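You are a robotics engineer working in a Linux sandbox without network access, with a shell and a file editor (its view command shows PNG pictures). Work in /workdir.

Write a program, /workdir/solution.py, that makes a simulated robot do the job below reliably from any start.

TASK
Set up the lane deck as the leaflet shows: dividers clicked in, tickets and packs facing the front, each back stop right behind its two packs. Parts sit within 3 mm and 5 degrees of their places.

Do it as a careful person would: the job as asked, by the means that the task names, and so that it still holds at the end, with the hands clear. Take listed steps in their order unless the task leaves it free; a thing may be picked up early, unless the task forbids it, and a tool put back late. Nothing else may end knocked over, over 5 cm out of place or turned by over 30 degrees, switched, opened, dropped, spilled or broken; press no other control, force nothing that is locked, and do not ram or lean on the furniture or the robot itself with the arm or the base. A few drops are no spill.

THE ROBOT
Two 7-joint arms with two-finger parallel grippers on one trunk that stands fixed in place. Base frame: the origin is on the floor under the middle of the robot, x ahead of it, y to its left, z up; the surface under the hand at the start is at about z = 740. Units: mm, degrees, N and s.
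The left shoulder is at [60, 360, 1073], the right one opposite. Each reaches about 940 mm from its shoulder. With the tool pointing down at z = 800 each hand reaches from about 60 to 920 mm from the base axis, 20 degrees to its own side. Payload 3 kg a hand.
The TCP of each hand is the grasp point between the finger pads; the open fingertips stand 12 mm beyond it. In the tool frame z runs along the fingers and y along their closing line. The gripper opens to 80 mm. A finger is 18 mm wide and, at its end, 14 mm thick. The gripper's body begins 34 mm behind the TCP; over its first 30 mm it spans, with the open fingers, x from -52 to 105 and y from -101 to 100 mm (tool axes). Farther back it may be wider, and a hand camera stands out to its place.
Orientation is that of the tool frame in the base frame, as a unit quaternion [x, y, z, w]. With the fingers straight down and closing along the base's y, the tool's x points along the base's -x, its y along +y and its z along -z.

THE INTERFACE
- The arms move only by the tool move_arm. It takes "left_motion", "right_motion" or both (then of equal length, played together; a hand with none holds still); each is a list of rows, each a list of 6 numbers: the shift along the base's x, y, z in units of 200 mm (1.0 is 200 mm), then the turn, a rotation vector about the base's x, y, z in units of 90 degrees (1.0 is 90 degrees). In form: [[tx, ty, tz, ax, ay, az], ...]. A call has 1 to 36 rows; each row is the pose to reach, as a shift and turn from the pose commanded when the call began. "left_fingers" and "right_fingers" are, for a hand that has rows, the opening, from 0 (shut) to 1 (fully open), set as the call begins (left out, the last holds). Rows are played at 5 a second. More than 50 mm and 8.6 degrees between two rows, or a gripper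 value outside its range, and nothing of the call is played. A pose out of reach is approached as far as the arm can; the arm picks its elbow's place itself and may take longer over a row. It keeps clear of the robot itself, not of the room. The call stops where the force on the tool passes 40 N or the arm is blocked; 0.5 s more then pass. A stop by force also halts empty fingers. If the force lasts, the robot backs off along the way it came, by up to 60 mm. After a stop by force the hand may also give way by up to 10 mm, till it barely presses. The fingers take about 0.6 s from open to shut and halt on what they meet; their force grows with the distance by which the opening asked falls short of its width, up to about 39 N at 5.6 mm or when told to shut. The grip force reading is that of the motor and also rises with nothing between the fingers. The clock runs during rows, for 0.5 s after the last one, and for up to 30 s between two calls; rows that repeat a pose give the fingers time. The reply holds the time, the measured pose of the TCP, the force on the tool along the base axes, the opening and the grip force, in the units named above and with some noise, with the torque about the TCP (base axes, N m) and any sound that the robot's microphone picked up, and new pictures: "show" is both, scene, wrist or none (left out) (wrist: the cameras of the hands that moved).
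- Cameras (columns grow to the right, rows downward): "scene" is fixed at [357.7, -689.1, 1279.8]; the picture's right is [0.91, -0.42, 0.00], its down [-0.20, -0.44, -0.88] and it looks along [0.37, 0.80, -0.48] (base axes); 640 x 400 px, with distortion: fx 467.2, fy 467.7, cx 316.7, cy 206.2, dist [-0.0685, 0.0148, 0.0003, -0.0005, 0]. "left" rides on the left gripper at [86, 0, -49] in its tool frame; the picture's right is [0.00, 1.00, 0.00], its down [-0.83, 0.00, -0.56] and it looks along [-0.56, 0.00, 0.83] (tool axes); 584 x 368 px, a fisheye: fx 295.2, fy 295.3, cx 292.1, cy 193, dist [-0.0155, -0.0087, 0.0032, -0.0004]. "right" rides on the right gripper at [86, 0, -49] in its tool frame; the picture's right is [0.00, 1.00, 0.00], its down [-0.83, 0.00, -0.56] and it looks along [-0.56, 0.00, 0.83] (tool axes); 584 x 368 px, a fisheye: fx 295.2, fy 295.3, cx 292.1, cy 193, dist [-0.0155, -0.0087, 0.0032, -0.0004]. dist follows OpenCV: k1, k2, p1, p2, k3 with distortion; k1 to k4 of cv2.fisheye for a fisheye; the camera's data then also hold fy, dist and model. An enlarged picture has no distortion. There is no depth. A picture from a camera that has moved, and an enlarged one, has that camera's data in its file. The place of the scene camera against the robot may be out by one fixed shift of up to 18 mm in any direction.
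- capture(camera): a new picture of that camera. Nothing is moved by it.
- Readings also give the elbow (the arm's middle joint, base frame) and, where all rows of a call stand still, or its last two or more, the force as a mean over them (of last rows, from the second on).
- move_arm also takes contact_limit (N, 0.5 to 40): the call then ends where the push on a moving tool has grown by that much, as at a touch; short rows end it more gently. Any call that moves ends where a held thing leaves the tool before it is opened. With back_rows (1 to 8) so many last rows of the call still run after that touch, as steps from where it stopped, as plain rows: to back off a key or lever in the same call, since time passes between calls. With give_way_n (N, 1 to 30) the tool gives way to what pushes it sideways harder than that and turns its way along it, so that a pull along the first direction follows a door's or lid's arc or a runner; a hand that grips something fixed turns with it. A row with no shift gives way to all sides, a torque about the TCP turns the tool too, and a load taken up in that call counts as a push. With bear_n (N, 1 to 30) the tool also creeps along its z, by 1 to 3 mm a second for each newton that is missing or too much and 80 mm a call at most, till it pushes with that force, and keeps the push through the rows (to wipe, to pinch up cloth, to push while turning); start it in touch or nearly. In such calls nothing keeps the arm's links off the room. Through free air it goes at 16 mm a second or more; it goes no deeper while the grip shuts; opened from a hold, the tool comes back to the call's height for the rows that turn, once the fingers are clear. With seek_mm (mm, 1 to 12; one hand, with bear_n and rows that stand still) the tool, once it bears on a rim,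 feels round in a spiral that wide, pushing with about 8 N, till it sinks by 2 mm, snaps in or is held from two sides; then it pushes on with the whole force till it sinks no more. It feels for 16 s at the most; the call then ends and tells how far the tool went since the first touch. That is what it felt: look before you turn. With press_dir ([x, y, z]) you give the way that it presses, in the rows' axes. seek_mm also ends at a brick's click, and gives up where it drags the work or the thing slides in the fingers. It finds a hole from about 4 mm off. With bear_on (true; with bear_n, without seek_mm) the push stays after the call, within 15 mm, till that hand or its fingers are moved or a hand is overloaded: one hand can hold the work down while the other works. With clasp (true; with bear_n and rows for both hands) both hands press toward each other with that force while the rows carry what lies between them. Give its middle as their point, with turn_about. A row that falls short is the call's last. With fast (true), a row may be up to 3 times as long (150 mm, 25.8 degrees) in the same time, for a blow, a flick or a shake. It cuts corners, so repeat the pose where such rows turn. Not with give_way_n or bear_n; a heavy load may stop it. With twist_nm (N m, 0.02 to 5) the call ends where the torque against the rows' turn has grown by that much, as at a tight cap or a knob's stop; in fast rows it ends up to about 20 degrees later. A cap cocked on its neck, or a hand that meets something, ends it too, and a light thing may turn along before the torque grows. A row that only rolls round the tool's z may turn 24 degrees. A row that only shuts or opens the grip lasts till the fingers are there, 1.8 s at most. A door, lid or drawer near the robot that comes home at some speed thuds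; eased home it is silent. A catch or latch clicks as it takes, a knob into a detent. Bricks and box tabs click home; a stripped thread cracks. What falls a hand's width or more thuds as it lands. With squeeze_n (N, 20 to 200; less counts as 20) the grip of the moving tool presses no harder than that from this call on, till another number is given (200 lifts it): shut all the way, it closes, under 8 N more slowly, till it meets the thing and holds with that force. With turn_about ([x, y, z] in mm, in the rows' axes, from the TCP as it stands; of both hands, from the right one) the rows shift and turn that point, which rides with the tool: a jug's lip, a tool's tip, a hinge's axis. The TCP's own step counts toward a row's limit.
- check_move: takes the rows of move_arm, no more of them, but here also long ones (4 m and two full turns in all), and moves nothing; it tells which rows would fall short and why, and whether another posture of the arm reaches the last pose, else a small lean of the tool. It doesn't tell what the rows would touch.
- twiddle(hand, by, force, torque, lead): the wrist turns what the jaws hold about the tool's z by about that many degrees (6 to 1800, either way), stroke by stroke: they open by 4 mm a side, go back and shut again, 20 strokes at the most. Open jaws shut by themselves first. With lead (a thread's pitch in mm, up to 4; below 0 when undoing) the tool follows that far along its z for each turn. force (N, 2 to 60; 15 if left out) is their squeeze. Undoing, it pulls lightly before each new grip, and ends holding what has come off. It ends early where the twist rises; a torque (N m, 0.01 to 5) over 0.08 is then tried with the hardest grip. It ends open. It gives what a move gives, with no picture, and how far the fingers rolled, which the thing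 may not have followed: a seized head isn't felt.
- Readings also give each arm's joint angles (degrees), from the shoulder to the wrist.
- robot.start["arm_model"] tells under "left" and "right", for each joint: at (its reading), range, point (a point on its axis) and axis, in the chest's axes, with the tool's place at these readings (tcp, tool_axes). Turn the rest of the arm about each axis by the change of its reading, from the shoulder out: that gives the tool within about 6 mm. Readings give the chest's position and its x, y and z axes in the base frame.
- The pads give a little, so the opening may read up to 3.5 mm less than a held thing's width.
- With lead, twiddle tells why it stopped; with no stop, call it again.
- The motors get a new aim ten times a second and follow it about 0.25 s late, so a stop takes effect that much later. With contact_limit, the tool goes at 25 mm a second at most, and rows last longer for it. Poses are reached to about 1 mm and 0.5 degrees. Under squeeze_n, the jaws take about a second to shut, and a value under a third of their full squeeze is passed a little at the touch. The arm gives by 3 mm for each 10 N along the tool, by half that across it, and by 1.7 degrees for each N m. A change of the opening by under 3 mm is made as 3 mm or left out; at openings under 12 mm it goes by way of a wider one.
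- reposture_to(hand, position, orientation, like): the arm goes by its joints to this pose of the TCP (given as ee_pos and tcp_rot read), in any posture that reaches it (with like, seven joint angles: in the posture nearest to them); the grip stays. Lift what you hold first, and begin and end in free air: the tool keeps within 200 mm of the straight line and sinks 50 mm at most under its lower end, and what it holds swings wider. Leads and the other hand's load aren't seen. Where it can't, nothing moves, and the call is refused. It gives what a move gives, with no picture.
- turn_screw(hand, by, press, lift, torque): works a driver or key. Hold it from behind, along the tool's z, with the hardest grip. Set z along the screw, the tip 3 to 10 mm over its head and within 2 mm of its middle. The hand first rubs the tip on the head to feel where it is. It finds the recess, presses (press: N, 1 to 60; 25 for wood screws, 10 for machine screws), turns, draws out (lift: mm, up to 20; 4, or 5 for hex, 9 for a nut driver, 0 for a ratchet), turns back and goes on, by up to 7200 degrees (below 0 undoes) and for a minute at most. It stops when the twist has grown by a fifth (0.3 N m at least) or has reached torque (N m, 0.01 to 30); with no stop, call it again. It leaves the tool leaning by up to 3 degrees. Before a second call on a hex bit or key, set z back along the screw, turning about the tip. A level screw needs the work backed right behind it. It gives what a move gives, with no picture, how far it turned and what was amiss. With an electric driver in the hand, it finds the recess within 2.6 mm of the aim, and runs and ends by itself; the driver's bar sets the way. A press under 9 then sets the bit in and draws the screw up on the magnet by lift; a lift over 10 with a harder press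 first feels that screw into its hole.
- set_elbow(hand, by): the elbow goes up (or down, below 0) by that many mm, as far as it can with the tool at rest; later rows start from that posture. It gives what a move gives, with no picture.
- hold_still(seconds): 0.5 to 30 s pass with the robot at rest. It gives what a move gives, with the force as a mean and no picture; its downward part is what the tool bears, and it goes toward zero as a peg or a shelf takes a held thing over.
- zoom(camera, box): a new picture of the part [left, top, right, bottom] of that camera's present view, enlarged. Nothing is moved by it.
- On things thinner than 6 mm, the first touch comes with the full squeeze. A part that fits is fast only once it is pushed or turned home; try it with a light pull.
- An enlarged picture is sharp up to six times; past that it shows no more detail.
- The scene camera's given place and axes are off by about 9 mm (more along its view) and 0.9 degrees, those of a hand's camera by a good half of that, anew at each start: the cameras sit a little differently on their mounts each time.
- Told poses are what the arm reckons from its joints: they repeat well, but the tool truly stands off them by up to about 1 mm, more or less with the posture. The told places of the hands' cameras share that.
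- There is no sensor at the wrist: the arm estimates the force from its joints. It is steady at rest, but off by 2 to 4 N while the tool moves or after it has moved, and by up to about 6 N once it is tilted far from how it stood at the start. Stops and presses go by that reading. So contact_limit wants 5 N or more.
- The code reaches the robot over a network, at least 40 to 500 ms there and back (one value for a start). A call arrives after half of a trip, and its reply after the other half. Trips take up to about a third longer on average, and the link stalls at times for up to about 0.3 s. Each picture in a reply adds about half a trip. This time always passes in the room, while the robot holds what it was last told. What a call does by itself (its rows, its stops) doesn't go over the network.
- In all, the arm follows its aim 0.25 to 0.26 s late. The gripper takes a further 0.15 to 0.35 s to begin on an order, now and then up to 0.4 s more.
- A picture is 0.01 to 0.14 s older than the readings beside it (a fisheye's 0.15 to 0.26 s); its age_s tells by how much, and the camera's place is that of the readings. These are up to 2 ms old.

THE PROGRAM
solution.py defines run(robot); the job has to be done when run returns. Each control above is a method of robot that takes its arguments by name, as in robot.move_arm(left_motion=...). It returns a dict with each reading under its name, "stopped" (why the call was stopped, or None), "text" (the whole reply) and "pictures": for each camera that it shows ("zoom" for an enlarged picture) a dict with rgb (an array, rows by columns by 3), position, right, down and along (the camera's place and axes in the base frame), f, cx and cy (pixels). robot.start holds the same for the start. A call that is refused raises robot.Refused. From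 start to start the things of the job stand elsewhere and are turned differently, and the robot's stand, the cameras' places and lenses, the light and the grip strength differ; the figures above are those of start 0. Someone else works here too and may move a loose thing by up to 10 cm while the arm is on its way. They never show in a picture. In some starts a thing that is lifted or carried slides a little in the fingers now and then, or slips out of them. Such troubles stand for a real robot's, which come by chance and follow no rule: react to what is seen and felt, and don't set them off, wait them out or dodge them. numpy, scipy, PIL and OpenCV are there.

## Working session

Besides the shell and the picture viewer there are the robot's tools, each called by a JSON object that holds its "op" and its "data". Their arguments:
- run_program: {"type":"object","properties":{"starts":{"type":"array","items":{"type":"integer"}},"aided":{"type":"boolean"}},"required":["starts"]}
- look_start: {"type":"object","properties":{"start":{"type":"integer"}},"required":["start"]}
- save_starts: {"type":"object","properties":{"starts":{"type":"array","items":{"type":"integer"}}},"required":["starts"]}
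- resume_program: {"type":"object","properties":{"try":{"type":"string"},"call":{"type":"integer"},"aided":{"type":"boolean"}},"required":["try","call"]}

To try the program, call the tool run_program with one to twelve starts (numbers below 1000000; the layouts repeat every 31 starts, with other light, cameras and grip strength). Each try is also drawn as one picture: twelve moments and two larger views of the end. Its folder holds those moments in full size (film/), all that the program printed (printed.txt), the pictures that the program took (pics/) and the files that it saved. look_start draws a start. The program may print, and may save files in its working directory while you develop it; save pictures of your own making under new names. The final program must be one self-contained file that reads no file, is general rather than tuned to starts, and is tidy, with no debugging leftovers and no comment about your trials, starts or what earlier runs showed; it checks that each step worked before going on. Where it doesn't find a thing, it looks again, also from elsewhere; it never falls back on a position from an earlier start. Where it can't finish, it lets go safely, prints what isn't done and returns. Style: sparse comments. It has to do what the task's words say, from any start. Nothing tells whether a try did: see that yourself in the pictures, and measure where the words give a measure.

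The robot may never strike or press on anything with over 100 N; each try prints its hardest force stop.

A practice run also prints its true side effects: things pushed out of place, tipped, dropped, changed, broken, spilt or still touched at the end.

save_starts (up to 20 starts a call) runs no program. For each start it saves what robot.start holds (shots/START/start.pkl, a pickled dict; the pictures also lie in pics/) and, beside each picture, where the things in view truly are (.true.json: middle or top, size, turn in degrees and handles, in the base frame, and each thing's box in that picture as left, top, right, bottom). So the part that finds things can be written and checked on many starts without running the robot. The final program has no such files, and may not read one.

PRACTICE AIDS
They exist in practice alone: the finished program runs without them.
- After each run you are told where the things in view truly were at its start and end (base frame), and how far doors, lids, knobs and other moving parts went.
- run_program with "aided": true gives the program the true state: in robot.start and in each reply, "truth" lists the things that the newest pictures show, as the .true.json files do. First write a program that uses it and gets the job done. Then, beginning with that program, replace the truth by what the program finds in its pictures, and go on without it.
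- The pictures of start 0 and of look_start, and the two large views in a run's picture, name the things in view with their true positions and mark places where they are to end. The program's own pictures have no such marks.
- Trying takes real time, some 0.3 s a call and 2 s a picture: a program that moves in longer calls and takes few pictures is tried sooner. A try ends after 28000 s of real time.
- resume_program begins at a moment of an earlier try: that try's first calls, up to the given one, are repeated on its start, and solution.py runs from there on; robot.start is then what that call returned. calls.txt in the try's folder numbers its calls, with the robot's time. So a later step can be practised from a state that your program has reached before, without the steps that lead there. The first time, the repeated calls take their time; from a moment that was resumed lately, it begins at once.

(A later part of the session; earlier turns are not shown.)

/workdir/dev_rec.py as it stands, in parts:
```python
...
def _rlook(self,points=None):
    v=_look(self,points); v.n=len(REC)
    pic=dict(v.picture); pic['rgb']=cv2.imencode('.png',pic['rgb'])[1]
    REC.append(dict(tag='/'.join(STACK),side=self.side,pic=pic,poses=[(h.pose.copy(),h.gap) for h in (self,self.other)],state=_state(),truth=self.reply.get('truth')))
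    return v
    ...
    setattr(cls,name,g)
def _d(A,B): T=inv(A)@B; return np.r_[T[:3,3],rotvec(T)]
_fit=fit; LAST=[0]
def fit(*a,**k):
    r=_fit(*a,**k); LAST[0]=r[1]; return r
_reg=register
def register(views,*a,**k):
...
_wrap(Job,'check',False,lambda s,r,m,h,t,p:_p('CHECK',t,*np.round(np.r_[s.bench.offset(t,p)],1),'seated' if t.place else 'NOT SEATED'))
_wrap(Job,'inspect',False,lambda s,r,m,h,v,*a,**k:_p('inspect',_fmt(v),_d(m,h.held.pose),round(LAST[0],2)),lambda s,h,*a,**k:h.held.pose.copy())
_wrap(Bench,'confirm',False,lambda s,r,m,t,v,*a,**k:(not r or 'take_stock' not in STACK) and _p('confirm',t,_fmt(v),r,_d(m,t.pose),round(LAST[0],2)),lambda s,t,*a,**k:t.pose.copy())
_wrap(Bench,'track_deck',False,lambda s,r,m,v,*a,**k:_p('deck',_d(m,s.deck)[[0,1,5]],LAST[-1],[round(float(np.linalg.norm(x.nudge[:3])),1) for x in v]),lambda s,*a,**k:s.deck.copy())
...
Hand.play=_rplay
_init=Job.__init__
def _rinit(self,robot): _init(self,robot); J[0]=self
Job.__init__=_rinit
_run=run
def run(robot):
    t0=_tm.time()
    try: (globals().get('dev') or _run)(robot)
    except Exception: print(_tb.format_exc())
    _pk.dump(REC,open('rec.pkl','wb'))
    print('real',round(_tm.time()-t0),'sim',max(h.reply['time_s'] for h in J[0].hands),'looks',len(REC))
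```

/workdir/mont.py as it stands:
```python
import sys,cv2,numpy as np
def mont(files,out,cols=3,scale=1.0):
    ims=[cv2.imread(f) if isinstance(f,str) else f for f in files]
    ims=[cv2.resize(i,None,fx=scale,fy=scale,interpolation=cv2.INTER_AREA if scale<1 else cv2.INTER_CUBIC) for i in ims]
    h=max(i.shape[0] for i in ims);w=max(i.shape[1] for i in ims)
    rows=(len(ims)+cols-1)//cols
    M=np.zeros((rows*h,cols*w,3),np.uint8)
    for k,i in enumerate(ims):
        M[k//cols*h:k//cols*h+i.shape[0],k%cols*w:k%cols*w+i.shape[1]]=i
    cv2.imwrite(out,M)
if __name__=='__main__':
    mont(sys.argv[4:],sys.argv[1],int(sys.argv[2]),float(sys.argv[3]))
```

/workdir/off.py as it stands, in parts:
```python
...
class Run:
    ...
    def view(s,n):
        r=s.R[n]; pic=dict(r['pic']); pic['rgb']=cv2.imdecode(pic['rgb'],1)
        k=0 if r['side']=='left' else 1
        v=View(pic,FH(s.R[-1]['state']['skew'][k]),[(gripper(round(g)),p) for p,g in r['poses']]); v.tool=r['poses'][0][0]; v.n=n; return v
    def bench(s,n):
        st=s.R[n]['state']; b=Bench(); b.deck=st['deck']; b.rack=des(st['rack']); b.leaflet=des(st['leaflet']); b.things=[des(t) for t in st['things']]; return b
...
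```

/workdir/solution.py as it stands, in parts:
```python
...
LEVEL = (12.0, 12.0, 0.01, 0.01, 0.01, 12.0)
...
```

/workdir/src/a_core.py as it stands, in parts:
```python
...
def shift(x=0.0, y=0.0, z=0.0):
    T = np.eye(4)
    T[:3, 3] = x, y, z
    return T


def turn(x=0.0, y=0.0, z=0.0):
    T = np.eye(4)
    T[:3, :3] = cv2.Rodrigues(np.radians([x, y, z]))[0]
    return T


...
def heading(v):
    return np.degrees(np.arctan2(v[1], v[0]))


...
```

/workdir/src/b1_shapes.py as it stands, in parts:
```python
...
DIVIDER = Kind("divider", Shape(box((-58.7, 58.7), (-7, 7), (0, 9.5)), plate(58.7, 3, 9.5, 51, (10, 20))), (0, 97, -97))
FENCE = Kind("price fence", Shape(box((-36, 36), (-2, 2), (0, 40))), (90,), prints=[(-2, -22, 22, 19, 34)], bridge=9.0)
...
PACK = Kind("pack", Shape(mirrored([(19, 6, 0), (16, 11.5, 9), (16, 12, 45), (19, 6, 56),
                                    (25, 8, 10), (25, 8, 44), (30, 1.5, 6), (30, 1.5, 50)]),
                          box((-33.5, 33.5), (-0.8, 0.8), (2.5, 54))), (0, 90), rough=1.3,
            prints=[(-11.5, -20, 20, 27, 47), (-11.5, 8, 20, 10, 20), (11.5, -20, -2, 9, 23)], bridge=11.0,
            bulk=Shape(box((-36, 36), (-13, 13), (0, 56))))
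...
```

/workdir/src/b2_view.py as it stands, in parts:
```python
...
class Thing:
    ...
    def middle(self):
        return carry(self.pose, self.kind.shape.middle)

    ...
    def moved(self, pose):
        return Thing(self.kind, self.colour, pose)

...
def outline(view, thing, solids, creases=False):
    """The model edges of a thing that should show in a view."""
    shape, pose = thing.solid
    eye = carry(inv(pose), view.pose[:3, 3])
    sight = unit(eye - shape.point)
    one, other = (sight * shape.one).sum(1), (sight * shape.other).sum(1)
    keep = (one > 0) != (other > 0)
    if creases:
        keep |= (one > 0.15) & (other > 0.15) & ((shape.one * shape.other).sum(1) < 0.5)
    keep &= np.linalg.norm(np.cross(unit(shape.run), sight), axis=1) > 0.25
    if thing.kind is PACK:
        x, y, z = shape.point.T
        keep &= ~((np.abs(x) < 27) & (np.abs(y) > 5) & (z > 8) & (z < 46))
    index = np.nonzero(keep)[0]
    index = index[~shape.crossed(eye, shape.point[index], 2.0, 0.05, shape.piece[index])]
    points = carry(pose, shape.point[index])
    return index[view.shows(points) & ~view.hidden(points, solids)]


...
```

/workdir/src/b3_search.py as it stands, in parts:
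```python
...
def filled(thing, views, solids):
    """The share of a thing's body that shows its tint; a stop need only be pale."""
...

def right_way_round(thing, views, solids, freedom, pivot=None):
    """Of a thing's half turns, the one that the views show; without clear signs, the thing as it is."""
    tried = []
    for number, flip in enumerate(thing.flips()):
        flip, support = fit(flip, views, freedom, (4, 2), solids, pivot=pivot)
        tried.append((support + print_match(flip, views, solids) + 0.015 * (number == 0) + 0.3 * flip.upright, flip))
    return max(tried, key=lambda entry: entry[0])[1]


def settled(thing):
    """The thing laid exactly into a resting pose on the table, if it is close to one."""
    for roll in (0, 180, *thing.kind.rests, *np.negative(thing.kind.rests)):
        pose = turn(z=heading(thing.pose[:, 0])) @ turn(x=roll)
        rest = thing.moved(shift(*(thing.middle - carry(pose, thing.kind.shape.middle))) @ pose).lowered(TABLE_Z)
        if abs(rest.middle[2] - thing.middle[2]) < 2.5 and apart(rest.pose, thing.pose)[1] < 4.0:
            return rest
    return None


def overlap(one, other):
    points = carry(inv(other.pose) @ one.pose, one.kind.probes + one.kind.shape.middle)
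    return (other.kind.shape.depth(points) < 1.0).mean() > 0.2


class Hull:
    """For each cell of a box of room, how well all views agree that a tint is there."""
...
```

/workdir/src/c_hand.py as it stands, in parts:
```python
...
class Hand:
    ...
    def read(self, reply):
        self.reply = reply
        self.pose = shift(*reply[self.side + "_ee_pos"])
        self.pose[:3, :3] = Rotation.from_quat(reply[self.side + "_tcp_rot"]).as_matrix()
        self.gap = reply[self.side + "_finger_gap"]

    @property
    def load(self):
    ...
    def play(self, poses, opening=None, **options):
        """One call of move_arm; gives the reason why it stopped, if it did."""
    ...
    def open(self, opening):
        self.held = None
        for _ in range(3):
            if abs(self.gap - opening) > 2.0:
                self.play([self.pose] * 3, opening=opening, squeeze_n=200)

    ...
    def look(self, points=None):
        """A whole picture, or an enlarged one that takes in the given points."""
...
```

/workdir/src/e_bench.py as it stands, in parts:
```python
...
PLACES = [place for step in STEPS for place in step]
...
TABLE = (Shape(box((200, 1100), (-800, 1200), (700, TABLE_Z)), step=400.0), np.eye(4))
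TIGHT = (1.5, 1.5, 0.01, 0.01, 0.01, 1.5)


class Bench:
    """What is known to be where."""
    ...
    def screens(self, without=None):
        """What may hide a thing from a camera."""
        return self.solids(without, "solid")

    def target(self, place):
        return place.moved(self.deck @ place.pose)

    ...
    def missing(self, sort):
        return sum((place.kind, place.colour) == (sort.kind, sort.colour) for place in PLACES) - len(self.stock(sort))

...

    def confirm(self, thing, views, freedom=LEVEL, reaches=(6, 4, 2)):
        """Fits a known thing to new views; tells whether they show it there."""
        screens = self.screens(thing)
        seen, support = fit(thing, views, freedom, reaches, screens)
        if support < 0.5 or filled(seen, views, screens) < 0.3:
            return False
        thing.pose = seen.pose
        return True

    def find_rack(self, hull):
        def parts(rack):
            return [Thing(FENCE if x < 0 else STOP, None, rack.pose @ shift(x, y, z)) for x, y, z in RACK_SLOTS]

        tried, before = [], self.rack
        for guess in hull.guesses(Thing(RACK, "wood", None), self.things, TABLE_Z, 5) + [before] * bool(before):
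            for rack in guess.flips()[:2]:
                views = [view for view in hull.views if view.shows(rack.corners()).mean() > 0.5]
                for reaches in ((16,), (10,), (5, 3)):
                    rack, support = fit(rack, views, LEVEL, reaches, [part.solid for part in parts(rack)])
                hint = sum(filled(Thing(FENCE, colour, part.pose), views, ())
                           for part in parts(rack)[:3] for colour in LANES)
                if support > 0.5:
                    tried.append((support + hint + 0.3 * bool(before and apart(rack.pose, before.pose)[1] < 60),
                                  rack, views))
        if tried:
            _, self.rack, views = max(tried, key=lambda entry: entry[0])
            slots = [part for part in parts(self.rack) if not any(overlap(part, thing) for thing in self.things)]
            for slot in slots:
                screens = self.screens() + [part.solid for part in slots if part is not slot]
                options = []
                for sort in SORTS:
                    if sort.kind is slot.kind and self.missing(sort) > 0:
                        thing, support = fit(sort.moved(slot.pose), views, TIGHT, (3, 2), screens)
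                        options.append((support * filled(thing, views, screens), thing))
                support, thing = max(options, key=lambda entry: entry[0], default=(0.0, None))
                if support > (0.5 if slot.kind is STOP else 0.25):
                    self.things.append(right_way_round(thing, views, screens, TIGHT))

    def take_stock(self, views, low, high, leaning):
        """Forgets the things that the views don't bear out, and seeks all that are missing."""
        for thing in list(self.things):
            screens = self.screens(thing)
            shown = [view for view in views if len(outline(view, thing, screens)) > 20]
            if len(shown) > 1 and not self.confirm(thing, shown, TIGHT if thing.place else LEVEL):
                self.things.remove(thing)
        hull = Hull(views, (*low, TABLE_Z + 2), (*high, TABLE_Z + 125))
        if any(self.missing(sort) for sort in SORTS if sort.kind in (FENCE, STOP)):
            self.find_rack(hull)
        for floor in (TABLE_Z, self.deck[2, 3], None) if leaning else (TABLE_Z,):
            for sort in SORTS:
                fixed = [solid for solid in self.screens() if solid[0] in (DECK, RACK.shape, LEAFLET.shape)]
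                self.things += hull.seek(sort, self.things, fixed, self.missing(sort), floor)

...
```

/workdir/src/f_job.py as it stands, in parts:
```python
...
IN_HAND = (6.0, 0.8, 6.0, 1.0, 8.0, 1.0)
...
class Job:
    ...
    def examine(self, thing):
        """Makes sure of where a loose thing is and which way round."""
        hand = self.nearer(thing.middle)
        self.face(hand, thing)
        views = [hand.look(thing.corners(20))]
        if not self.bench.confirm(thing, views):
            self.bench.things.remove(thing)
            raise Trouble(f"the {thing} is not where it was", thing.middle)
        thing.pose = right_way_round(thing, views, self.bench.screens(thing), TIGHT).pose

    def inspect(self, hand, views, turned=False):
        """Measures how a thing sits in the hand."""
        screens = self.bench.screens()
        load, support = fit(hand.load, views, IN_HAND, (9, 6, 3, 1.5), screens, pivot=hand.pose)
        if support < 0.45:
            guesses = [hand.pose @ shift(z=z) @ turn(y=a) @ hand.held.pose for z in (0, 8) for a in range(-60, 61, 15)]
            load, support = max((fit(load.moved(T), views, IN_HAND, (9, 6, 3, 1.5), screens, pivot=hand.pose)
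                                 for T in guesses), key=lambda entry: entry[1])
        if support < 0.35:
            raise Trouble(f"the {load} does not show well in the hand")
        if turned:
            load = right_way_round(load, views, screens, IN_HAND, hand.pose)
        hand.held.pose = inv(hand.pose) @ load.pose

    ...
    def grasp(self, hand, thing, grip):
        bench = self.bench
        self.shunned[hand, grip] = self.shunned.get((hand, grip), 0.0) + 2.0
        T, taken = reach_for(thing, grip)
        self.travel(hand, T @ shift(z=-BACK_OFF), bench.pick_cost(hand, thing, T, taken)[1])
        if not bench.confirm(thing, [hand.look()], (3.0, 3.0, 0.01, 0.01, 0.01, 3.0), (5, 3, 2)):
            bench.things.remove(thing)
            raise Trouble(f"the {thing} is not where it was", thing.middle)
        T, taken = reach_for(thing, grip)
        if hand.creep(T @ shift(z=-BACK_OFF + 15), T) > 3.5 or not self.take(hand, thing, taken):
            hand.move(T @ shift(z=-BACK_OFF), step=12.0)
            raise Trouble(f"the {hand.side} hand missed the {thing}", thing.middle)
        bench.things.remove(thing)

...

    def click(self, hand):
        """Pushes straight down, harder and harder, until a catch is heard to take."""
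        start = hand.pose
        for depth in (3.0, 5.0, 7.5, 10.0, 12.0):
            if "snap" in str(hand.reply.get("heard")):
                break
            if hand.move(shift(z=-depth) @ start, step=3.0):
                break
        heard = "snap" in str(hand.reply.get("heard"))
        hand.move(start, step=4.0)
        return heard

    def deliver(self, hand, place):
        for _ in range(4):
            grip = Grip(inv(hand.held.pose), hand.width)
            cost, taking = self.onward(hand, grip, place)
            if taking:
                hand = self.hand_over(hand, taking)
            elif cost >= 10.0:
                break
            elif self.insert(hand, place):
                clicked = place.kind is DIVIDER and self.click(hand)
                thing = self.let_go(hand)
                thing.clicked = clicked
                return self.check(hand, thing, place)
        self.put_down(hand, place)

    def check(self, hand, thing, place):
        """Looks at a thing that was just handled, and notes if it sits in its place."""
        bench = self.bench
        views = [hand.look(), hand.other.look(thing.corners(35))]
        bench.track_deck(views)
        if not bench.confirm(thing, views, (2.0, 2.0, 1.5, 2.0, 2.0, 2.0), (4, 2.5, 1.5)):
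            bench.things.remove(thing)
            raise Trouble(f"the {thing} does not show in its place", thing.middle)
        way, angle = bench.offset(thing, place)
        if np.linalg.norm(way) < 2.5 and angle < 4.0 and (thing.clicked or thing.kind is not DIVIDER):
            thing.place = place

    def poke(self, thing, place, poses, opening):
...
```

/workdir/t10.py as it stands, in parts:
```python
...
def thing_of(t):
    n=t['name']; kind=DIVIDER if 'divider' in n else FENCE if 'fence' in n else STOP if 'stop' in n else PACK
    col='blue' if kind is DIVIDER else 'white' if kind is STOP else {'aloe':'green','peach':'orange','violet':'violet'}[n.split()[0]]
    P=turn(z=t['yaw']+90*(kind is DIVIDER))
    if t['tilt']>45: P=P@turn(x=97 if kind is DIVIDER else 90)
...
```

```bash
cd /workdir && cat runs/014_start32/printed.txt | cut -c1-170 | sed -n 140,187p; wc -l runs/014_start32/calls.txt; cat > t13.py <<'E'
from off import *
from t10 import thing_of
R=Run('014')
print(len(R.R))
for n in range(74,len(R.R)):
    r=R.R[n]; v=R.view(n); b=R.bench(74)
    T=[thing_of(t) for t in r['truth'] if 'pack' in t['name']] if r['truth'] else []
    out=[]
    for t in [t for t in b.things if t.kind is PACK or t.kind is FENCE]:
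        sc=b.screens(t)
        k=len(outline(v,t,sc))
        if k>20:
            s,sup=fit(t,[v],LEVEL if not t.place else TIGHT,(6,4,2),sc)
            out.append(f'{t.colour[0]}{t.kind.name[1]} n{k} s{sup:.2f} f{filled(s,[v],sc):.2f} d{np.linalg.norm(s.middle-t.middle):.1f}')
    print(n,r['tag'][-20:],' | '.join(out))
E
python3 t13.py
```

```text
search [ 505.  -333.6  768. ] t=418
  take_stock views[75, 76, 77, 78, 79] [ 315.  -523.6] [ 695.  -143.6] t=438
      confirm orange price fence views[76, 77, 78, 79] False [0. 0. 0. 0. 0. 0.] 0.3
    <back stop [799.9 183.5 788. ] h-61 u1.00>
    <back stop [834.6 204.1 788. ] h-62 u1.00>
    <back stop [869.4 222.2 788. ] h-57 u1.00>
    <violet pack [ 617.9 -325.5  768. ] h-93 u1.00>
    <violet pack [ 746.7 -178.   768. ] h89 u1.00>
    <orange pack [ 694.5 -185.8  768. ] h-100 u1.00>
    <green pack [ 540.9 -184.   768. ] h-135 u1.00>
    <green pack [ 732.6 -336.9  768. ] h-56 u1.00>
    <orange pack [ 502.4 -333.   768. ] h-58 u1.00>
    rack <rack [801.3 258.6 748. ] h-59 u1.00> missing ['orange price fence'] seated 6
  survey t=438
      deck [-0.7 -1.7  0.2] 0.66 [0.3, 0.1, 0.8, 0.2, 0.2, 0.1]
    take_stock views[80, 81, 82, 83, 84, 85] (360, -600) (1010, 620) True t=466
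        confirm orange pack views[80, 82, 83, 84, 85] False [0. 0. 0. 0. 0. 0.] 0.49
        confirm violet price fence views[80, 81, 82, 83, 84, 85] False [0. 0. 0. 0. 0. 0.] 0.41
        confirm green price fence views[80, 81, 82, 83, 84, 85] False [0. 0. 0. 0. 0. 0.] 0.47
      <back stop [797.9 181.1 788. ] h-61 u1.00>
      <back stop [833.2 201.7 788. ] h-64 u1.00>
      <back stop [867.8 219.5 788. ] h-58 u1.00>
      <violet pack [ 619.6 -324.6  768. ] h-93 u1.00>
      <violet pack [ 745.7 -179.5  768. ] h89 u1.00>
      <green pack [ 539.9 -184.9  768. ] h-132 u1.00>
      <green pack [ 730.4 -337.8  768. ] h-60 u1.00>
      <orange pack [ 505.2 -333.5  768. ] h-60 u1.00>
      <orange pack [ 693.5 -188.7  768. ] h-99 u1.00>
      rack <rack [799.4 258.  748. ] h-60 u1.00> missing ['violet price fence', 'orange price fence', 'green price fence'] seated 4
Traceback (most recent call last):
  File "solution.py", line 1737, in run
    try: (globals().get('dev') or _run)(robot)
         ~~~~~~~~~~~~~~~~~~~~~~~~~~~~~~^^^^^^^
  File "solution.py", line 1662, in run
    job.work()
    ~~~~~~~~^^
  File "solution.py", line 1641, in work
    self.advance(self.open_places())
    ~~~~~~~~~~~~^^^^^^^^^^^^^^^^^^^^
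  File "solution.py", line 1607, in advance
    thing, place = self.choose(places)
                   ~~~~~~~~~~~^^^^^^^^
  File "solution.py", line 1619, in choose
    raise Trouble(f"the {places[0]} is not to be found", bench.deck[:3, 3])
                                                         ^^^^^
NameError: name 'bench' is not defined. Did you mean: 'self.bench'?

real 574 sim 466.5 looks 86
242 runs/014_start32/calls.txt
86
74 pick/examine va n53 s0.73 f0.96 d1.2 | oa n64 s0.53 f0.93 d1.2 | oa n32 s0.59 f0.83 d3.1 | ga n33 s0.76 f0.93 d2.8
75 search va n63 s0.91 f0.94 d1.9 | va n35 s0.90 f0.96 d3.6 | oa n25 s0.81 f0.96 d2.8 | oa n63 s0.75 f0.89 d2.7 | ga n34 s0.66 f0.58 d1.7 | ga n45 s0.74 f0.70 d1.2 | vr n30 s0.79 f1.00 d0.7
76 search va n52 s0.84 f0.90 d1.4 | oa n22 s0.66 f0.82 d1.7 | oa n42 s0.69 f0.95 d2.0 | ga n41 s0.93 f0.97 d2.0 | vr n33 s0.78 f0.66 d1.3 | or n27 s0.81 f0.40 d1.1 | gr n23 s0.77 f0.99 d0.9
77 search va n64 s0.88 f0.96 d3.2 | va n42 s0.84 f0.71 d7.2 | oa n64 s0.79 f0.94 d3.6 | oa n64 s0.72 f0.83 d4.3 | ga n30 s0.59 f0.81 d2.0 | ga n56 s0.86 f0.90 d4.3 | vr n33 s0.97 f0.56 d0.9 | or n33 s0.52 f0.22 d1.3 | gr n26 s0.95 f0.64 d0.4
78 search va n35 s0.82 f0.90 d1.7 | va n21 s0.46 f0.78 d2.2 | oa n39 s0.68 f0.78 d4.0 | oa n22 s0.79 f0.81 d3.8 | ga n43 s0.62 f0.84 d2.4 | ga n64 s0.76 f0.89 d1.1 | vr n33 s0.56 f0.61 d2.6 | or n27 s0.00 f0.00 d0.0 | gr n26 s0.24 f0.31 d1.8
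79 search va n23 s0.62 f0.78 d5.2 | oa n21 s0.82 f0.85 d2.1 | oa n26 s0.87 f0.91 d1.8 | ga n63 s0.86 f0.91 d2.3 | ga n38 s0.84 f0.93 d1.3 | vr n33 s0.34 f1.00 d1.7 | or n27 s0.00 f0.42 d0.0 | gr n27 s0.62 f0.55 d3.1
80 search/survey va n33 s0.75 f0.86 d2.1 | oa n25 s0.81 f0.82 d6.3 | ga n36 s0.64 f0.78 d2.9 | vr n28 s0.71 f1.00 d0.8 | or n28 s0.87 f0.73 d1.1 | gr n33 s0.89 f1.00 d0.7
81 search/survey va n32 s0.86 f0.89 d3.0 | oa n40 s0.54 f0.55 d1.7 | ga n51 s0.72 f0.45 d3.5 | vr n27 s0.51 f0.67 d0.3 | or n27 s0.80 f0.41 d0.3 | gr n33 s0.77 f0.86 d0.7
82 search/survey va n24 s0.62 f0.84 d2.8 | oa n22 s0.55 f0.73 d6.6 | ga n23 s0.90 f0.35 d6.4 | vr n26 s0.35 f0.38 d1.9 | or n27 s0.00 f0.06 d0.0 | gr n33 s0.65 f0.74 d2.5
83 search/survey va n56 s0.88 f0.93 d0.4 | oa n28 s0.88 f0.88 d0.8 | oa n40 s0.46 f0.79 d4.8 | ga n24 s0.44 f0.57 d2.1 | vr n33 s0.87 f0.99 d0.5 | or n29 s0.82 f0.72 d0.2 | gr n28 s0.82 f0.96 d0.5
84 search/survey va n36 s0.81 f0.88 d1.6 | va n53 s0.72 f0.81 d4.1 | oa n25 s0.63 f0.88 d0.5 | oa n33 s0.77 f0.79 d4.3 | ga n36 s0.90 f0.92 d1.2 | ga n62 s0.88 f0.84 d0.5 | vr n33 s0.80 f0.67 d1.5 | or n27 s0.52 f0.14 d1.1 | gr n27 s0.20 f0.54 d2.9
85 search/survey va n22 s0.85 f0.93 d1.9 | va n26 s0.39 f0.71 d6.6 | oa n25 s0.74 f0.82 d2.0 | oa n29 s0.66 f0.84 d5.5 | ga n63 s0.85 f0.75 d3.5 | ga n30 s0.55 f0.63 d3.1 | vr n33 s0.24 f0.95 d1.5 | or n27 s0.39 f0.30 d5.8 | gr n26 s0.55 f0.47 d4.0
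```

```bash
cd /workdir && python3 - <<'E'
import re
def sub(f,a,b,n=1):
    s=open(f).read(); assert s.count(a)>=1,(f,a); assert n is None or s.count(a)==n,(f,a,s.count(a)); open(f,'w').write(s.replace(a,b))
F='src/f_job.py'; B='src/e_bench.py'; S='src/b3_search.py'; H='src/c_hand.py'
sub(F,'is not to be found", bench.deck','is not to be found", self.bench.deck')
s=open(F).read()
a=s.index('    def click(self'); b=s.index('    def deliver(')
s=s[:a]+'''    def click(self, hand):
        """Pushes straight down, harder and harder, until a catch is heard to take; then eases off."""
        sunk = 0.0
        while "snap" not in hand.heard and hand.force[2] < 31.0 and sunk < 18.0:
            step = 2.5 if hand.force[2] < 8.0 else 1.5
            if hand.play([shift(z=-step) @ hand.pose] * 2):
                return "snap" in hand.heard
            sunk += step
        heard = "snap" in hand.heard
        hand.play([shift(z=min(sunk, hand.force[2] / 3.5)) @ hand.pose] * 2)
        return heard

'''+s[b:]
open(F,'w').write(s)
sub(H,'''        self.gap = reply[self.side + "_finger_gap"]
''','''        self.gap = reply[self.side + "_finger_gap"]
        self.force, self.heard = reply[self.side + "_contact_force"], str(reply.get("heard"))
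''')
# settled is unused
s=open(S).read()
a=s.index('def settled('); b=s.index('def overlap(')
s=s[:a]+s[b:]
s=s.replace('''def right_way_round(''','''def best_fit(guesses, *args, **options):
    """As fit; where the first guess matches only in part, the others are tried too."""
    thing, support = fit(guesses[0], *args, **options)
    if support > 0.85 or len(guesses) == 1:
        return thing, support
    other = max((fit(guess, *args, **options) for guess in guesses[1:]), key=lambda entry: entry[1])
    return other if other[1] > support + 0.1 else (thing, support)


def right_way_round(''')
open(S,'w').write(s)
s=open(B).read()
a=s.index('    def confirm('); b=s.index('    def find_rack(')
s=s[:a]+'''    def match(self, thing, views, freedom=TIGHT, reaches=(6, 4, 2), slides=(0,)):
        """A thing's pose as the views show it, if they show it about where it is thought to be."""
        screens = self.screens(thing)
        seen, support = best_fit([thing.moved(thing.pose @ shift(x)) for x in slides], views, freedom, reaches, screens)
        body = filled(seen, views, screens)
        least = 0.35 if thing.kind is PACK and body > 0.7 else 0.5
        return seen.pose if support > least and body > 0.3 else None

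    def confirm(self, thing, *args):
        pose = self.match(thing, *args)
        thing.pose = thing.pose if pose is None else pose
        return pose is not None

    def borne_out(self, thing, views):
        screens = self.screens(thing)
        views = [view for view in views if len(outline(view, thing, screens)) > 20]
        if thing.clicked or len(views) < 2 or not thing.place and self.confirm(thing, views, LEVEL):
            return True
        return sum(self.match(thing, [view]) is not None for view in views) >= (1 if thing.place else 0.6 * len(views))

'''+s[b:]
a=s.index('        for thing in list(self.things):\n            screens'); b=s.index('        hull = Hull(')
s=s[:a]+'''        for thing in list(self.things):
            if np.all((low < thing.middle[:2]) & (thing.middle[:2] < high)) and not self.borne_out(thing, views):
                self.things.remove(thing)
        for thing in map(self.target, PLACES if leaning else ()):
            if self.missing(thing) > 0 and not any(overlap(thing, other) for other in self.things):
                self.things += [thing] * self.confirm(thing, views)
'''+s[b:]
s=s.replace('''TIGHT = (1.5, 1.5, 0.01, 0.01, 0.01, 1.5)
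''','''TIGHT = (1.5, 1.5, 0.01, 0.01, 0.01, 1.5)
NEAR = (3.0, 3.0, 0.01, 0.01, 0.01, 3.0)
SLIDES = (0, -12, 12, -24, 24, -36, 36)
''')
open(B,'w').write(s)
sub(F,'if not self.bench.confirm(thing, views):','if not self.bench.confirm(thing, views, NEAR, (6, 4, 2), SLIDES):')
sub(F,'[hand.look()], (3.0, 3.0, 0.01, 0.01, 0.01, 3.0), (5, 3, 2)):','[hand.look()], NEAR, (5, 3, 2), SLIDES):')
sub(F,'''        load, support = fit(hand.load, views, IN_HAND, (9, 6, 3, 1.5), screens, pivot=hand.pose)
        if support < 0.45:
            guesses = [hand.pose @ shift(z=z) @ turn(y=a) @ hand.held.pose for z in (0, 8) for a in range(-60, 61, 15)]
            load, support = max((fit(load.moved(T), views, IN_HAND, (9, 6, 3, 1.5), screens, pivot=hand.pose)
                                 for T in guesses), key=lambda entry: entry[1])
''','''        slips = [shift(x) for x in SLIDES[:5]] + [turn(y=angle) for angle in (-15, 15, -30, 30, -45, 45, -60, 60)]
        guesses = [hand.held.moved(hand.pose @ slip @ hand.held.pose) for slip in slips + [shift(z=10)]]
        load, support = best_fit(guesses, views, IN_HAND, (9, 6, 3, 1.5), screens, pivot=hand.pose)
''')
sub(F,'''        if np.linalg.norm(way) < 2.5 and angle < 4.0 and (thing.clicked or thing.kind is not DIVIDER):
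            thing.place = place
''','''        if thing.kind is PACK:
            thing.place = place if np.linalg.norm(way) < 2.5 and angle < 4.0 else None
        elif np.abs(way).max() < 2.5 + thing.clicked and angle < 4.0 and (thing.clicked or thing.kind is not DIVIDER):
            thing.place, thing.pose = place, bench.target(place).pose
''')
E
python3 - <<'E'
s=open('/workdir/dev_rec.py').read()
s=s.replace('''_reg=register''','''_bf=best_fit; BF=[0]
def best_fit(*a,**k):
    r=_bf(*a,**k); BF[0]=r[1]; return r
_reg=register''')
s=s.replace("_d(m,h.held.pose),round(LAST[0],2))","_d(m,h.held.pose),round(BF[0],2),_terr(h.load,h))")
s=s.replace("_d(m,t.pose),round(LAST[0],2))","_d(m,t.pose),round(BF[0],2),_terr(t))")
s=s.replace("def _d(A,B)",'''TRUTH=[None]
def _terr(t,h=None):
    c=[x for x in TRUTH[0] or [] if t.kind.name.split()[-1] in x['name']]
    if not c: return ''
    x=min(c,key=lambda x:np.linalg.norm(x['centre']-t.middle))
    return f"ERR {t.middle-x['centre']} y{(heading(t.pose[:,0])-90*(t.kind is DIVIDER)-x['yaw']+90)%180-90:.1f} tilt{x['tilt']}"
def _d(A,B)''')
s=s.replace('''_init=Job.__init__
def _rinit(self,robot): _init(self,robot); J[0]=self''','''_init=Job.__init__
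class _Rob:
    def __init__(s,r): s._r=r
    def __getattr__(s,n):
        f=getattr(s._r,n)
        if n in('capture','zoom','move_arm'):
            def g(**k):
                r=f(**k)
                if r.get('truth') and n!='move_arm': TRUTH[0]=r['truth']
                return r
            return g
        return f
def _rinit(self,robot): _init(self,_Rob(robot)); J[0]=self''')
s=s.replace("truth=self.reply.get('truth'))","truth=TRUTH[0])")
open('/workdir/dev_rec.py','w').write(s)
E
./mk.sh && grep -n "_terr" dev_rec.py | cut -c1-80; timeout 550 python3 t10.py 1 2 6 13 16 21 26
```

```text
38:def _terr(t,h=None):
62:_wrap(Job,'inspect',False,lambda s,r,m,h,v,*a,**k:_p('inspect',_fmt(v),_d(m,h
63:_wrap(Bench,'confirm',False,lambda s,r,m,t,v,*a,**k:(not r or 'take_stock' no
1 1.0 dL0 dL0 dL1 dL0 fL1 fL1 fL0 pR0 pR0 pR0 pR0 pR2 pR2 sL2 sL2 sL0 3s
2 0.92 dL0 dL23w52H dL0 dL0 [-20,2] fL1 fL1 fL1 pR0 pR0 pR0 pR1 pR0 pR0 [20,-2] sL0 sL0 sL0 3s
6 0.97 dL0 dL0 dL0 dL0 [-79,10] fL1 fL1 fL0 pR0 pR0 pR2 pR0 pR10S pR14w72S sL1 sL0 [79,-10] sL1 6s
13 0.95 dL0 dL1 dL25w52H dL0 [-49,8] fL1 fL1 fL0 pR0 pR0 pR0 pR0 pR0 pR0 sL2 [49,-8] sL2 sL0 3s
16 1.0 dL1 dL0 dL23w52H dL24w52H [-70,1] fL1 fL1 fL0 pR0 pR0 pR0 pR0 pR0 pR0 sL2 sL0 [70,-1] sL1 6s
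21 1.0 dL24w52H dL2 dL1 dL0 fL1 fL1 fL0 pR0 pL0 pL0 pR1 pR2 pR0 sL0 sL0 sL0 3s
26 0.99 dL0 dL1 dL0 dL23w52H fL1 fL1 fL0 pR0 pR0 pR0 pR1 pR0 pR14w72S sL0 sL0 sL0 8s
```

{"op": "run_program", "data": {"starts": [32,47], "aided": true}}

```text
start 32: the program ran to its end; ended at 719 s after 352 calls; force stops 0; side effects: none; picture: runs/015_start32/film.png
truly, at the start (base frame, mm): aloe price fence middle [778.0, 299.0, 766.0], turned -59.0 degrees; back stop middle [800.0, 184.0, 788.0], turned -59.0 degrees; aloe mini wipes pack middle [539.0, -185.0, 768.0], turned -138.0 degrees; aloe mini wipes pack middle [730.0, -336.0, 768.0], turned -60.0 degrees; peach price fence middle [812.0, 319.0, 766.0], turned -59.0 degrees; back stop middle [834.0, 204.0, 788.0], turned -59.0 degrees; peach mini wipes pack middle [693.0, -184.0, 768.0], turned -99.0 degrees; peach mini wipes pack middle [503.0, -335.0, 768.0], turned -59.0 degrees; violet price fence middle [744.0, 278.0, 766.0], turned -59.0 degrees; back stop middle [869.0, 225.0, 788.0], turned -59.0 degrees; violet mini wipes pack middle [747.0, -178.0, 768.0], turned 91.0 degrees; violet mini wipes pack middle [617.0, -325.0, 768.0], turned -91.0 degrees; lane divider middle [610.0, 207.0, 766.0], turned -74.0 degrees; lane divider middle [618.0, 270.0, 766.0], turned -88.0 degrees; lane divider middle [581.0, 312.0, 766.0], turned -91.0 degrees; lane divider middle [612.0, 370.0, 766.0], turned -93.0 degrees
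truly, at the end (base frame, mm): aloe price fence middle [556.0, 90.0, 778.0], turned -90.0 degrees; back stop middle [797.0, 182.0, 788.0], turned -59.0 degrees; aloe mini wipes pack middle [576.0, 92.0, 796.0], turned -91.0 degrees; aloe mini wipes pack middle [606.0, 90.0, 796.0], turned -90.0 degrees; peach price fence middle [556.0, 10.0, 778.0], turned -90.0 degrees; back stop middle [832.0, 203.0, 788.0], turned -59.0 degrees; peach mini wipes pack middle [441.0, -3.0, 768.0], turned -89.0 degrees; peach mini wipes pack middle [577.0, 10.0, 796.0], turned -90.0 degrees; violet price fence middle [556.0, -70.0, 778.0], turned -90.0 degrees; back stop middle [866.0, 223.0, 788.0], turned -60.0 degrees; violet mini wipes pack middle [747.0, -178.0, 768.0], turned 91.0 degrees; violet mini wipes pack middle [577.0, -70.0, 796.0], turned -90.0 degrees; lane divider middle [624.0, -30.0, 784.0], turned -90.0 degrees; lane divider middle [624.0, 130.0, 784.0], turned -90.0 degrees; lane divider middle [624.0, 50.0, 784.0], turned -90.0 degrees; lane divider middle [624.0, -110.0, 784.0], turned -90.0 degrees
d
pick <orange pack [ 693.6 -186.2  768. ] h-101 u1.00> <orange pack [-18.   0.  28.] h-90 u1.00> t=619
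      confirm orange pack views[102] True [-2.4 -0.9 -0.   0.   0.   1.6] 0.68 ERR [ 0.2  0.3 -0. ] y0.0 tilt0
  grasp right <orange pack [ 693.  -183.6  768. ] h-99 u1.00> grip(w26 at[ 0.  0. 47.] in[ 0.  0. -1.]) t=624
      confirm orange pack views[103] True [ 0.1  2.8 -0.   0.   0.   1.4] 0.73 ERR [ 2.7 -0.1 -0. ] y1.6 tilt0
insert right <orange pack [-18.   0.  28.] h-90 u1.00> t=641
      deck [ 0.6 -0.2  0.1] 0.94 [0.1, 0.1]
      inspect views[104, 105] [ 1.9  0.7  1.3  0.2 -5.9 -0.1] 0.62 ERR [0.8 1.4 1.8] y-0.1 tilt1
  ~ right stopped in row 20 (right hand): the force on the tool changed by as mu  short 6.0 F [0.0, 2.8, 1.1] gap 25.5
the orange pack does not go into its place
insert right <orange pack [-18.   0.  28.] h-90 u1.00> t=660
      deck [ 0.1 -0.2  0. ] 0.97 [0.1, 0.1]
      inspect views[106, 107] [ 0.4  0.1  0.2 -0.1 -0.2 -0.3] 0.51 ERR [1.2 1.2 1.4] y0.0 tilt5
put_down right <orange pack [-18.   0.  28.] h-90 u1.00> t=661
  ~ right stopped in row 11 (right hand): the force on the tool changed by as mu  short 7.4 F [1.3, 1.4, 0.1] gap 25.5
pick <orange pack [440.   0. 768.] h-90 u1.00> <orange pack [-18.   0.  28.] h-90 u1.00> t=678
      confirm orange pack views[108] True [-0.7  0.1 -0.   0.  -0.   0.7] 0.65 ERR [ 1.1  0.7 -0. ] y0.7 tilt0
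  grasp left <orange pack [440.2   0.7 768. ] h-89 u1.00> grip(w26 at[ 0.  0. 47.] in[ 0.  0. -1.]) t=686
      confirm orange pack views[109] True [-2.  -0.8 -0.   0.  -0.  -1.8] 0.65 ERR [ 0.4  2.7 -0. ] y-1.0 tilt0
insert left <orange pack [-18.   0.  28.] h-90 u1.00> t=704
the right hand finds no free way
insert left <orange pack [-18.   0.  28.] h-90 u1.00> t=704
the right hand finds no free way
insert left <orange pack [-18.   0.  28.] h-90 u1.00> t=704
the right hand finds no free way
insert left <orange pack [-18.   0.  28.] h-90 u1.00> t=704
the right hand finds no free way
insert left <orange pack [-18.   0.  28.] h-90 u1.00> t=704
the right hand finds no free way
insert left <orange pack [-18.   0.  28.] h-90 u1.00> t=704
the right hand finds no free way
insert left <orange pack [-18.   0.  28.] h-90 u1.00> t=704
the right hand finds no free way
put_down left t=704
  ~ left stopped in row 13 (left hand): the force on the tool changed by as muc  short 3.6 F [-1.0, -0.3, -0.5] gap 25.5
Not in place: violet pack, orange pack, back stop, back stop, back stop
real 881 sim 719.0 looks 110

start 47: the program ran to its end; ended at 277 s after 128 calls; force stops 0; side effects: ld divider3 is still touched; picture: runs/015_start47/film.png
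truly, at the start (base frame, mm): aloe price fence middle [850.0, 396.0, 766.0], turned -69.0 degrees; back stop middle [852.0, 278.0, 788.0], turned -69.0 degrees; aloe mini wipes pack middle [572.0, -92.0, 768.0], turned -87.0 degrees; aloe mini wipes pack middle [719.0, -274.0, 768.0], turned -75.0 degrees; peach price fence middle [888.0, 410.0, 766.0], turned -69.0 degrees; back stop middle [890.0, 293.0, 788.0], turned -69.0 degrees; peach mini wipes pack middle [667.0, -111.0, 768.0], turned -61.0 degrees; peach mini wipes pack middle [545.0, -242.0, 768.0], turned -113.0 degrees; violet price fence middle [813.0, 381.0, 766.0], turned -69.0 degrees; back stop middle [927.0, 307.0, 788.0], turned -69.0 degrees; violet mini wipes pack middle [737.0, -97.0, 768.0], turned -98.0 degrees; violet mini wipes pack middle [647.0, -272.0, 768.0], turned -78.0 degrees; lane divider middle [632.0, 300.0, 745.0], turned 82.0 degrees; lane divider middle [618.0, 364.0, 766.0], turned -89.0 degrees; lane divider middle [642.0, 406.0, 766.0], turned -91.0 degrees; lane divider middle [684.0, 484.0, 745.0], turned 80.0 degrees
truly, at the end (base frame, mm): aloe price fence middle [850.0, 396.0, 766.0], turned -69.0 degrees; back stop middle [852.0, 278.0, 788.0], turned -69.0 degrees; aloe mini wipes pack middle [572.0, -92.0, 768.0], turned -87.0 degrees; aloe mini wipes pack middle [719.0, -274.0, 768.0], turned -75.0 degrees; peach price fence middle [888.0, 410.0, 766.0], turned -69.0 degrees; back stop middle [890.0, 293.0, 788.0], turned -69.0 degrees; peach mini wipes pack middle [667.0, -111.0, 768.0], turned -61.0 degrees; peach mini wipes pack middle [545.0, -242.0, 768.0], turned -113.0 degrees; violet price fence middle [813.0, 381.0, 766.0], turned -69.0 degrees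; back stop middle [927.0, 307.0, 788.0], turned -69.0 degrees; violet mini wipes pack middle [737.0, -97.0, 768.0], turned -98.0 degrees; violet mini wipes pack middle [647.0, -272.0, 768.0], turned -78.0 degrees; lane divider middle [632.0, 300.0, 745.0], turned 82.0 degrees; lane divider middle [624.0, -10.0, 784.0], turned -90.0 degrees; lane divider middle [624.0, 70.0, 784.0], turned -90.0 degrees; lane divider middle [497.0, 0.0, 841.0], turned 93.0 degrees
5, 9.7] gap 3.0
  click True
~ left   short 4.4 F [-0.9, -0.7, 1.2] gap 15.0
    deck [ 0.1  0.2 -0. ] 0.99 [0.3, 0.3]
    confirm divider views[30, 31] True [-0.3 -0.8 -0.4 -0.5  0.2  0.2] 0.83 ERR [ 0.5 -0.3  0.2] y0.2 tilt0
  CHECK divider 0.0 0.0 0.0 0.0 seated
pick <divider [684.1 484.3 745. ] h-10 u-0.12> <divider [ 0.  40.  15.5] h0 u1.00> t=205
      confirm divider views[32] True [ 0.1 -0.1  0.6  0.   0.  -0. ] 0.93 ERR [ 0.3  0.8 -0. ] y0.2 tilt97
  grasp left <divider [684.3 484.8 745. ] h-10 u-0.12> grip(w52 at[28.  0. 26.] in[0. 1. 0.]) t=211
      confirm divider views[33] True [-0.7  0.1 -0.6  0.   0.   0. ] 0.95 ERR [-0.5  0.4 -0. ] y0.2 tilt97
hand_over left grip(w3 at[-20.5   0.   42.5] in[ 0.5  0.  -0.9]) t=228
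    inspect views[34, 35] [-1.4  0.2  0.7 -4.  -0.5 -0.3] 0.77 ERR [ 1.5 -1.7  0.2] y-27.0 tilt58
insert right <divider [ 0.  40.  15.5] h0 u1.00> t=259
  ~ left   short 285.9 F [0.7, -1.6, -0.4] gap 80.0
the left hand did not get there
insert right <divider [ 0.  40.  15.5] h0 u1.00> t=262
  ~ left   short 279.1 F [-0.1, -1.4, 0.4] gap 80.0
the left hand did not get there
insert right <divider [ 0.  40.  15.5] h0 u1.00> t=264
  ~ left   short 272.6 F [0.0, -1.1, 0.1] gap 80.0
the left hand did not get there
insert right <divider [ 0.  40.  15.5] h0 u1.00> t=265
  ~ left   short 266.2 F [0.0, -1.1, 0.6] gap 80.0
the left hand did not get there
insert right <divider [ 0.  40.  15.5] h0 u1.00> t=267
  ~ left   short 262.3 F [-0.7, -1.4, 0.5] gap 80.0
the left hand did not get there
insert right <divider [ 0.  40.  15.5] h0 u1.00> t=268
  ~ left   short 259.5 F [-0.3, -1.6, 0.2] gap 80.0
the left hand did not get there
insert right <divider [ 0.  40.  15.5] h0 u1.00> t=269
  ~ left   short 255.7 F [-0.5, -1.6, 0.4] gap 80.0
the left hand did not get there
insert right <divider [ 0.  40.  15.5] h0 u1.00> t=271
  ~ left   short 252.7 F [-0.6, -1.8, 0.9] gap 80.0
the left hand did not get there
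insert right <divider [ 0.  40.  15.5] h0 u1.00> t=272
  ~ left   short 250.2 F [0.0, -1.4, 0.8] gap 80.0
the left hand did not get there
~ left   short 170.5 F [-0.1, -2.3, 1.4] gap 80.0
the left hand did not get there
put_down right t=276
  ~ left   short 177.1 F [-0.8, -1.5, 1.2] gap 80.0
the left hand did not get there
Not in place: divider, divider, violet price fence, orange price fence, green price fence, violet pack, orange pack, green pack, violet pack, orange pack, green pack, back stop, back stop, back stop
real 319 sim 277.3 looks 36
```

```bash
cd /workdir && ls runs | tail -3 && grep -n "pick <.*pack" runs/015_start32/printed.txt | head -1 && awk '/pick <.*pack/{f=1} f' runs/015_start32/printed.txt | cut -c1-175 | head -80
```

```text
014_start32
015_start32
015_start47
145:pick <violet pack [ 618.1 -325.   768. ] h-92 u1.00> <violet pack [-46. -80.  28.] h-90 u1.00> t=419
pick <violet pack [ 618.1 -325.   768. ] h-92 u1.00> <violet pack [-46. -80.  28.] h-90 u1.00> t=419
      confirm violet pack views[74] True [-0.8  0.6 -0.   0.  -0.  -0.2] 0.69 ERR [ 1.8  0.8 -0. ] y-1.1 tilt0
  grasp right <violet pack [ 618.9 -324.1  768. ] h-92 u1.00> grip(w26 at[ 0.  0. 47.] in[ 0.  0. -1.]) t=423
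      confirm violet pack views[75] True [ 1.8 -0.6 -0.   0.   0.   0.9] 0.73 ERR [ 1.2 -0.8 -0. ] y-0.2 tilt0
insert right <violet pack [-46. -80.  28.] h-90 u1.00> t=441
      deck [ 0.5 -0.2  0. ] 1.0 [0.1, 0.1]
      inspect views[76, 77] [ 0.3  0.2  0.6 -0.  -1.7 -0.1] 0.64 ERR [0.8 0.1 0.4] y0.0 tilt0
  ~ right stopped in row 20 (right hand): the force on the tool changed by as mu  short 3.8 F [0.1, 1.8, 1.3] gap 25.5
    deck [-0.   0.1  0.1] 1.0 [0.1, 0.1]
    confirm violet pack views[78, 79] True [-0.5 -0.2 -1.9  0.2  0.1 -1.3] 0.73 ERR [ 0.2 -0.8 -0.5] y-0.9 tilt0
  CHECK violet pack -0.9 -0.0 -0.1 1.3 seated
pick <orange pack [ 505.  -333.7  768. ] h-58 u1.00> <orange pack [-46.   0.  28.] h-90 u1.00> t=461
      confirm orange pack views[80] True [ 1.6 -0.7 -0.  -0.  -0.   0. ] 0.53 ERR [ 2.3 -0.5  0. ] y1.0 tilt0
  grasp right <orange pack [ 505.2 -335.7  768. ] h-58 u1.00> grip(w26 at[ 0.  0. 47.] in[ 0.  0. -1.]) t=465
      confirm orange pack views[81] True [-0.6  1.7  0.   0.   0.   2.1] 0.75 ERR [3.4 0.8 0. ] y3.1 tilt0
insert right <orange pack [-46.   0.  28.] h-90 u1.00> t=482
      deck [ 0.1 -0.2 -0.1] 1.0 [0.2, 0.2]
      inspect views[82, 83] [-1.6  0.5  1.5  0.1 -4.3 -0.1] 0.68 ERR [0.5 1.9 1. ] y-0.3 tilt0
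  ~ right stopped in row 21 (right hand): the force on the tool changed by as mu  short 5.0 F [1.1, 0.7, 0.1] gap 25.7
    deck [-0.1  0.1  0. ] 1.0 [0.2, 0.2]
    confirm orange pack views[84, 85] True [-2.1 -0.4 -2.5  0.1 -0.2 -0.7] 0.58 ERR [ 0.1  2.4 -0.1] y-0.4 tilt0
  CHECK orange pack 0.3 3.2 0.3 0.6 NOT SEATED
push <orange pack [578.1  12.4 795.9] h-90 u1.00> <orange pack [-46.   0.  28.] h-90 u1.00> t=505
      deck [-0.5  0.4 -0.1] 1.0 [0.2, 0.2]
      confirm orange pack views[86, 87] True [-0.9  0.1 -1.4  0.4 -0.6  1.9] 0.61 ERR [-0.3  0.8 -1.8] y1.9 tilt0
    CHECK orange pack -0.7 1.2 -1.4 2.0 seated
pick <green pack [ 539.3 -185.9  768. ] h-136 u1.00> <green pack [-46.  80.  28.] h-90 u1.00> t=519
      confirm green pack views[88] True [-0.5 -1.1 -0.   0.   0.  -0.4] 0.66 ERR [-0.2  0.3 -0. ] y1.4 tilt0
  grasp right <green pack [ 538.7 -184.6  768. ] h-137 u1.00> grip(w26 at[ 0.  0. 47.] in[ 0.  0. -1.]) t=522
      confirm green pack views[89] True [ 1.3  0.6 -0.  -0.   0.  -0.1] 0.69 ERR [-0.8 -0.9 -0. ] y1.3 tilt0
insert right <green pack [-46.  80.  28.] h-90 u1.00> t=540
      deck [ 0.5 -0.  -0. ] 1.0 [0.1, 0.1]
      inspect views[90, 91] [ 1.   0.9 -0.2  0.6 -1.   0.3] 0.75 ERR [ 1.4 -1.4 -0.6] y0.4 tilt1
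  ~ right   short 2.6 F [-1.1, 0.3, 4.2] gap 25.5
~ right   short 2.7 F [0.0, 1.3, 0.1] gap 32.5
    deck [ 0.  -0.2 -0. ] 1.0 [0.1, 0.1]
    confirm green pack views[92, 93] True [-0.7 -0.6 -1.4  0.5  0.  -0.1] 0.7 ERR [ 0.8 -1.2 -1.3] y0.7 tilt0
  CHECK green pack -1.0 1.3 -0.9 0.7 seated
pick <green pack [ 729.7 -336.6  768. ] h-60 u1.00> <green pack [-18.  80.  28.] h-90 u1.00> t=562
      confirm green pack views[94] True [ 1.1 -0.2 -0.   0.  -0.  -0.5] 0.63 ERR [ 0.  -1.6 -0. ] y-1.0 tilt0
  grasp right <green pack [ 730.  -337.8  768. ] h-61 u1.00> grip(w26 at[ 0.  0. 47.] in[ 0.  0. -1.]) t=567
      confirm green pack views[95] True [ 0.7  1.  -0.  -0.   0.   0.2] 0.58 ERR [ 1.3 -1.9 -0. ] y-0.9 tilt0
insert right <green pack [-18.  80.  28.] h-90 u1.00> t=585
      deck [ 0.1 -0.2  0.1] 0.94 [0.1, 0.1]
      inspect views[96, 97] [ 1.2  0.9 -1.6  0.6 -2.6  0.6] 0.66 ERR [ 0.7 -1.7  0. ] y0.4 tilt1
  ~ right stopped in row 21 (right hand): the force on the tool changed by as mu  short 3.4 F [-0.3, -1.1, 0.0] gap 25.5
    deck [ 0.1  0.2 -0.3] 1.0 [0.0, 0.0]
    confirm green pack views[98, 99] True [-0.9 -0.3 -1.8  0.6  0.4  0.1] 0.67 ERR [ 0.7 -1.1 -0.9] y0.8 tilt0
  CHECK green pack 18.3 0.4 -0.5 0.7 NOT SEATED
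push <green pack [624.7  89.9 795.1] h-90 u1.00> <green pack [-18.  80.  28.] h-90 u1.00> t=603
      deck [-0.9  0.2  0.2] 1.0 [0.0, 0.2]
      confirm green pack views[100, 101] True [-1.1  0.3 -0.5  0.   0.2 -0.5] 0.59 ERR [-0.6  0.7 -0.9] y-0.4 tilt0
    CHECK green pack 0.3 1.0 -0.5 0.5 seated
pick <orange pack [ 693.6 -186.2  768. ] h-101 u1.00> <orange pack [-18.   0.  28.] h-90 u1.00> t=619
      confirm orange pack views[102] True [-2.4 -0.9 -0.   0.   0.   1.6] 0.68 ERR [ 0.2  0.3 -0. ] y0.0 tilt0
  grasp right <orange pack [ 693.  -183.6  768. ] h-99 u1.00> grip(w26 at[ 0.  0. 47.] in[ 0.  0. -1.]) t=624
      confirm orange pack views[103] True [ 0.1  2.8 -0.   0.   0.   1.4] 0.73 ERR [ 2.7 -0.1 -0. ] y1.6 tilt0
insert right <orange pack [-18.   0.  28.] h-90 u1.00> t=641
      deck [ 0.6 -0.2  0.1] 0.94 [0.1, 0.1]
      inspect views[104, 105] [ 1.9  0.7  1.3  0.2 -5.9 -0.1] 0.62 ERR [0.8 1.4 1.8] y-0.1 tilt1
  ~ right stopped in row 20 (right hand): the force on the tool changed by as mu  short 6.0 F [0.0, 2.8, 1.1] gap 25.5
the orange pack does not go into its place
insert right <orange pack [-18.   0.  28.] h-90 u1.00> t=660
      deck [ 0.1 -0.2  0. ] 0.97 [0.1, 0.1]
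      inspect views[106, 107] [ 0.4  0.1  0.2 -0.1 -0.2 -0.3] 0.51 ERR [1.2 1.2 1.4] y0.0 tilt5
put_down right <orange pack [-18.   0.  28.] h-90 u1.00> t=661
  ~ right stopped in row 11 (right hand): the force on the tool changed by as mu  short 7.4 F [1.3, 1.4, 0.1] gap 25.5
pick <orange pack [440.   0. 768.] h-90 u1.00> <orange pack [-18.   0.  28.] h-90 u1.00> t=678
      confirm orange pack views[108] True [-0.7  0.1 -0.   0.  -0.   0.7] 0.65 ERR [ 1.1  0.7 -0. ] y0.7 tilt0
  grasp left <orange pack [440.2   0.7 768. ] h-89 u1.00> grip(w26 at[ 0.  0. 47.] in[ 0.  0. -1.]) t=686
      confirm orange pack views[109] True [-2.  -0.8 -0.   0.  -0.  -1.8] 0.65 ERR [ 0.4  2.7 -0. ] y-1.0 tilt0
insert left <orange pack [-18.   0.  28.] h-90 u1.00> t=704
the right hand finds no free way
insert left <orange pack [-18.   0.  28.] h-90 u1.00> t=704
the right hand finds no free way
insert left <orange pack [-18.   0.  28.] h-90 u1.00> t=704
the right hand finds no free way
insert left <orange pack [-18.   0.  28.] h-90 u1.00> t=704
the right hand finds no free way
insert left <orange pack [-18.   0.  28.] h-90 u1.00> t=704
```

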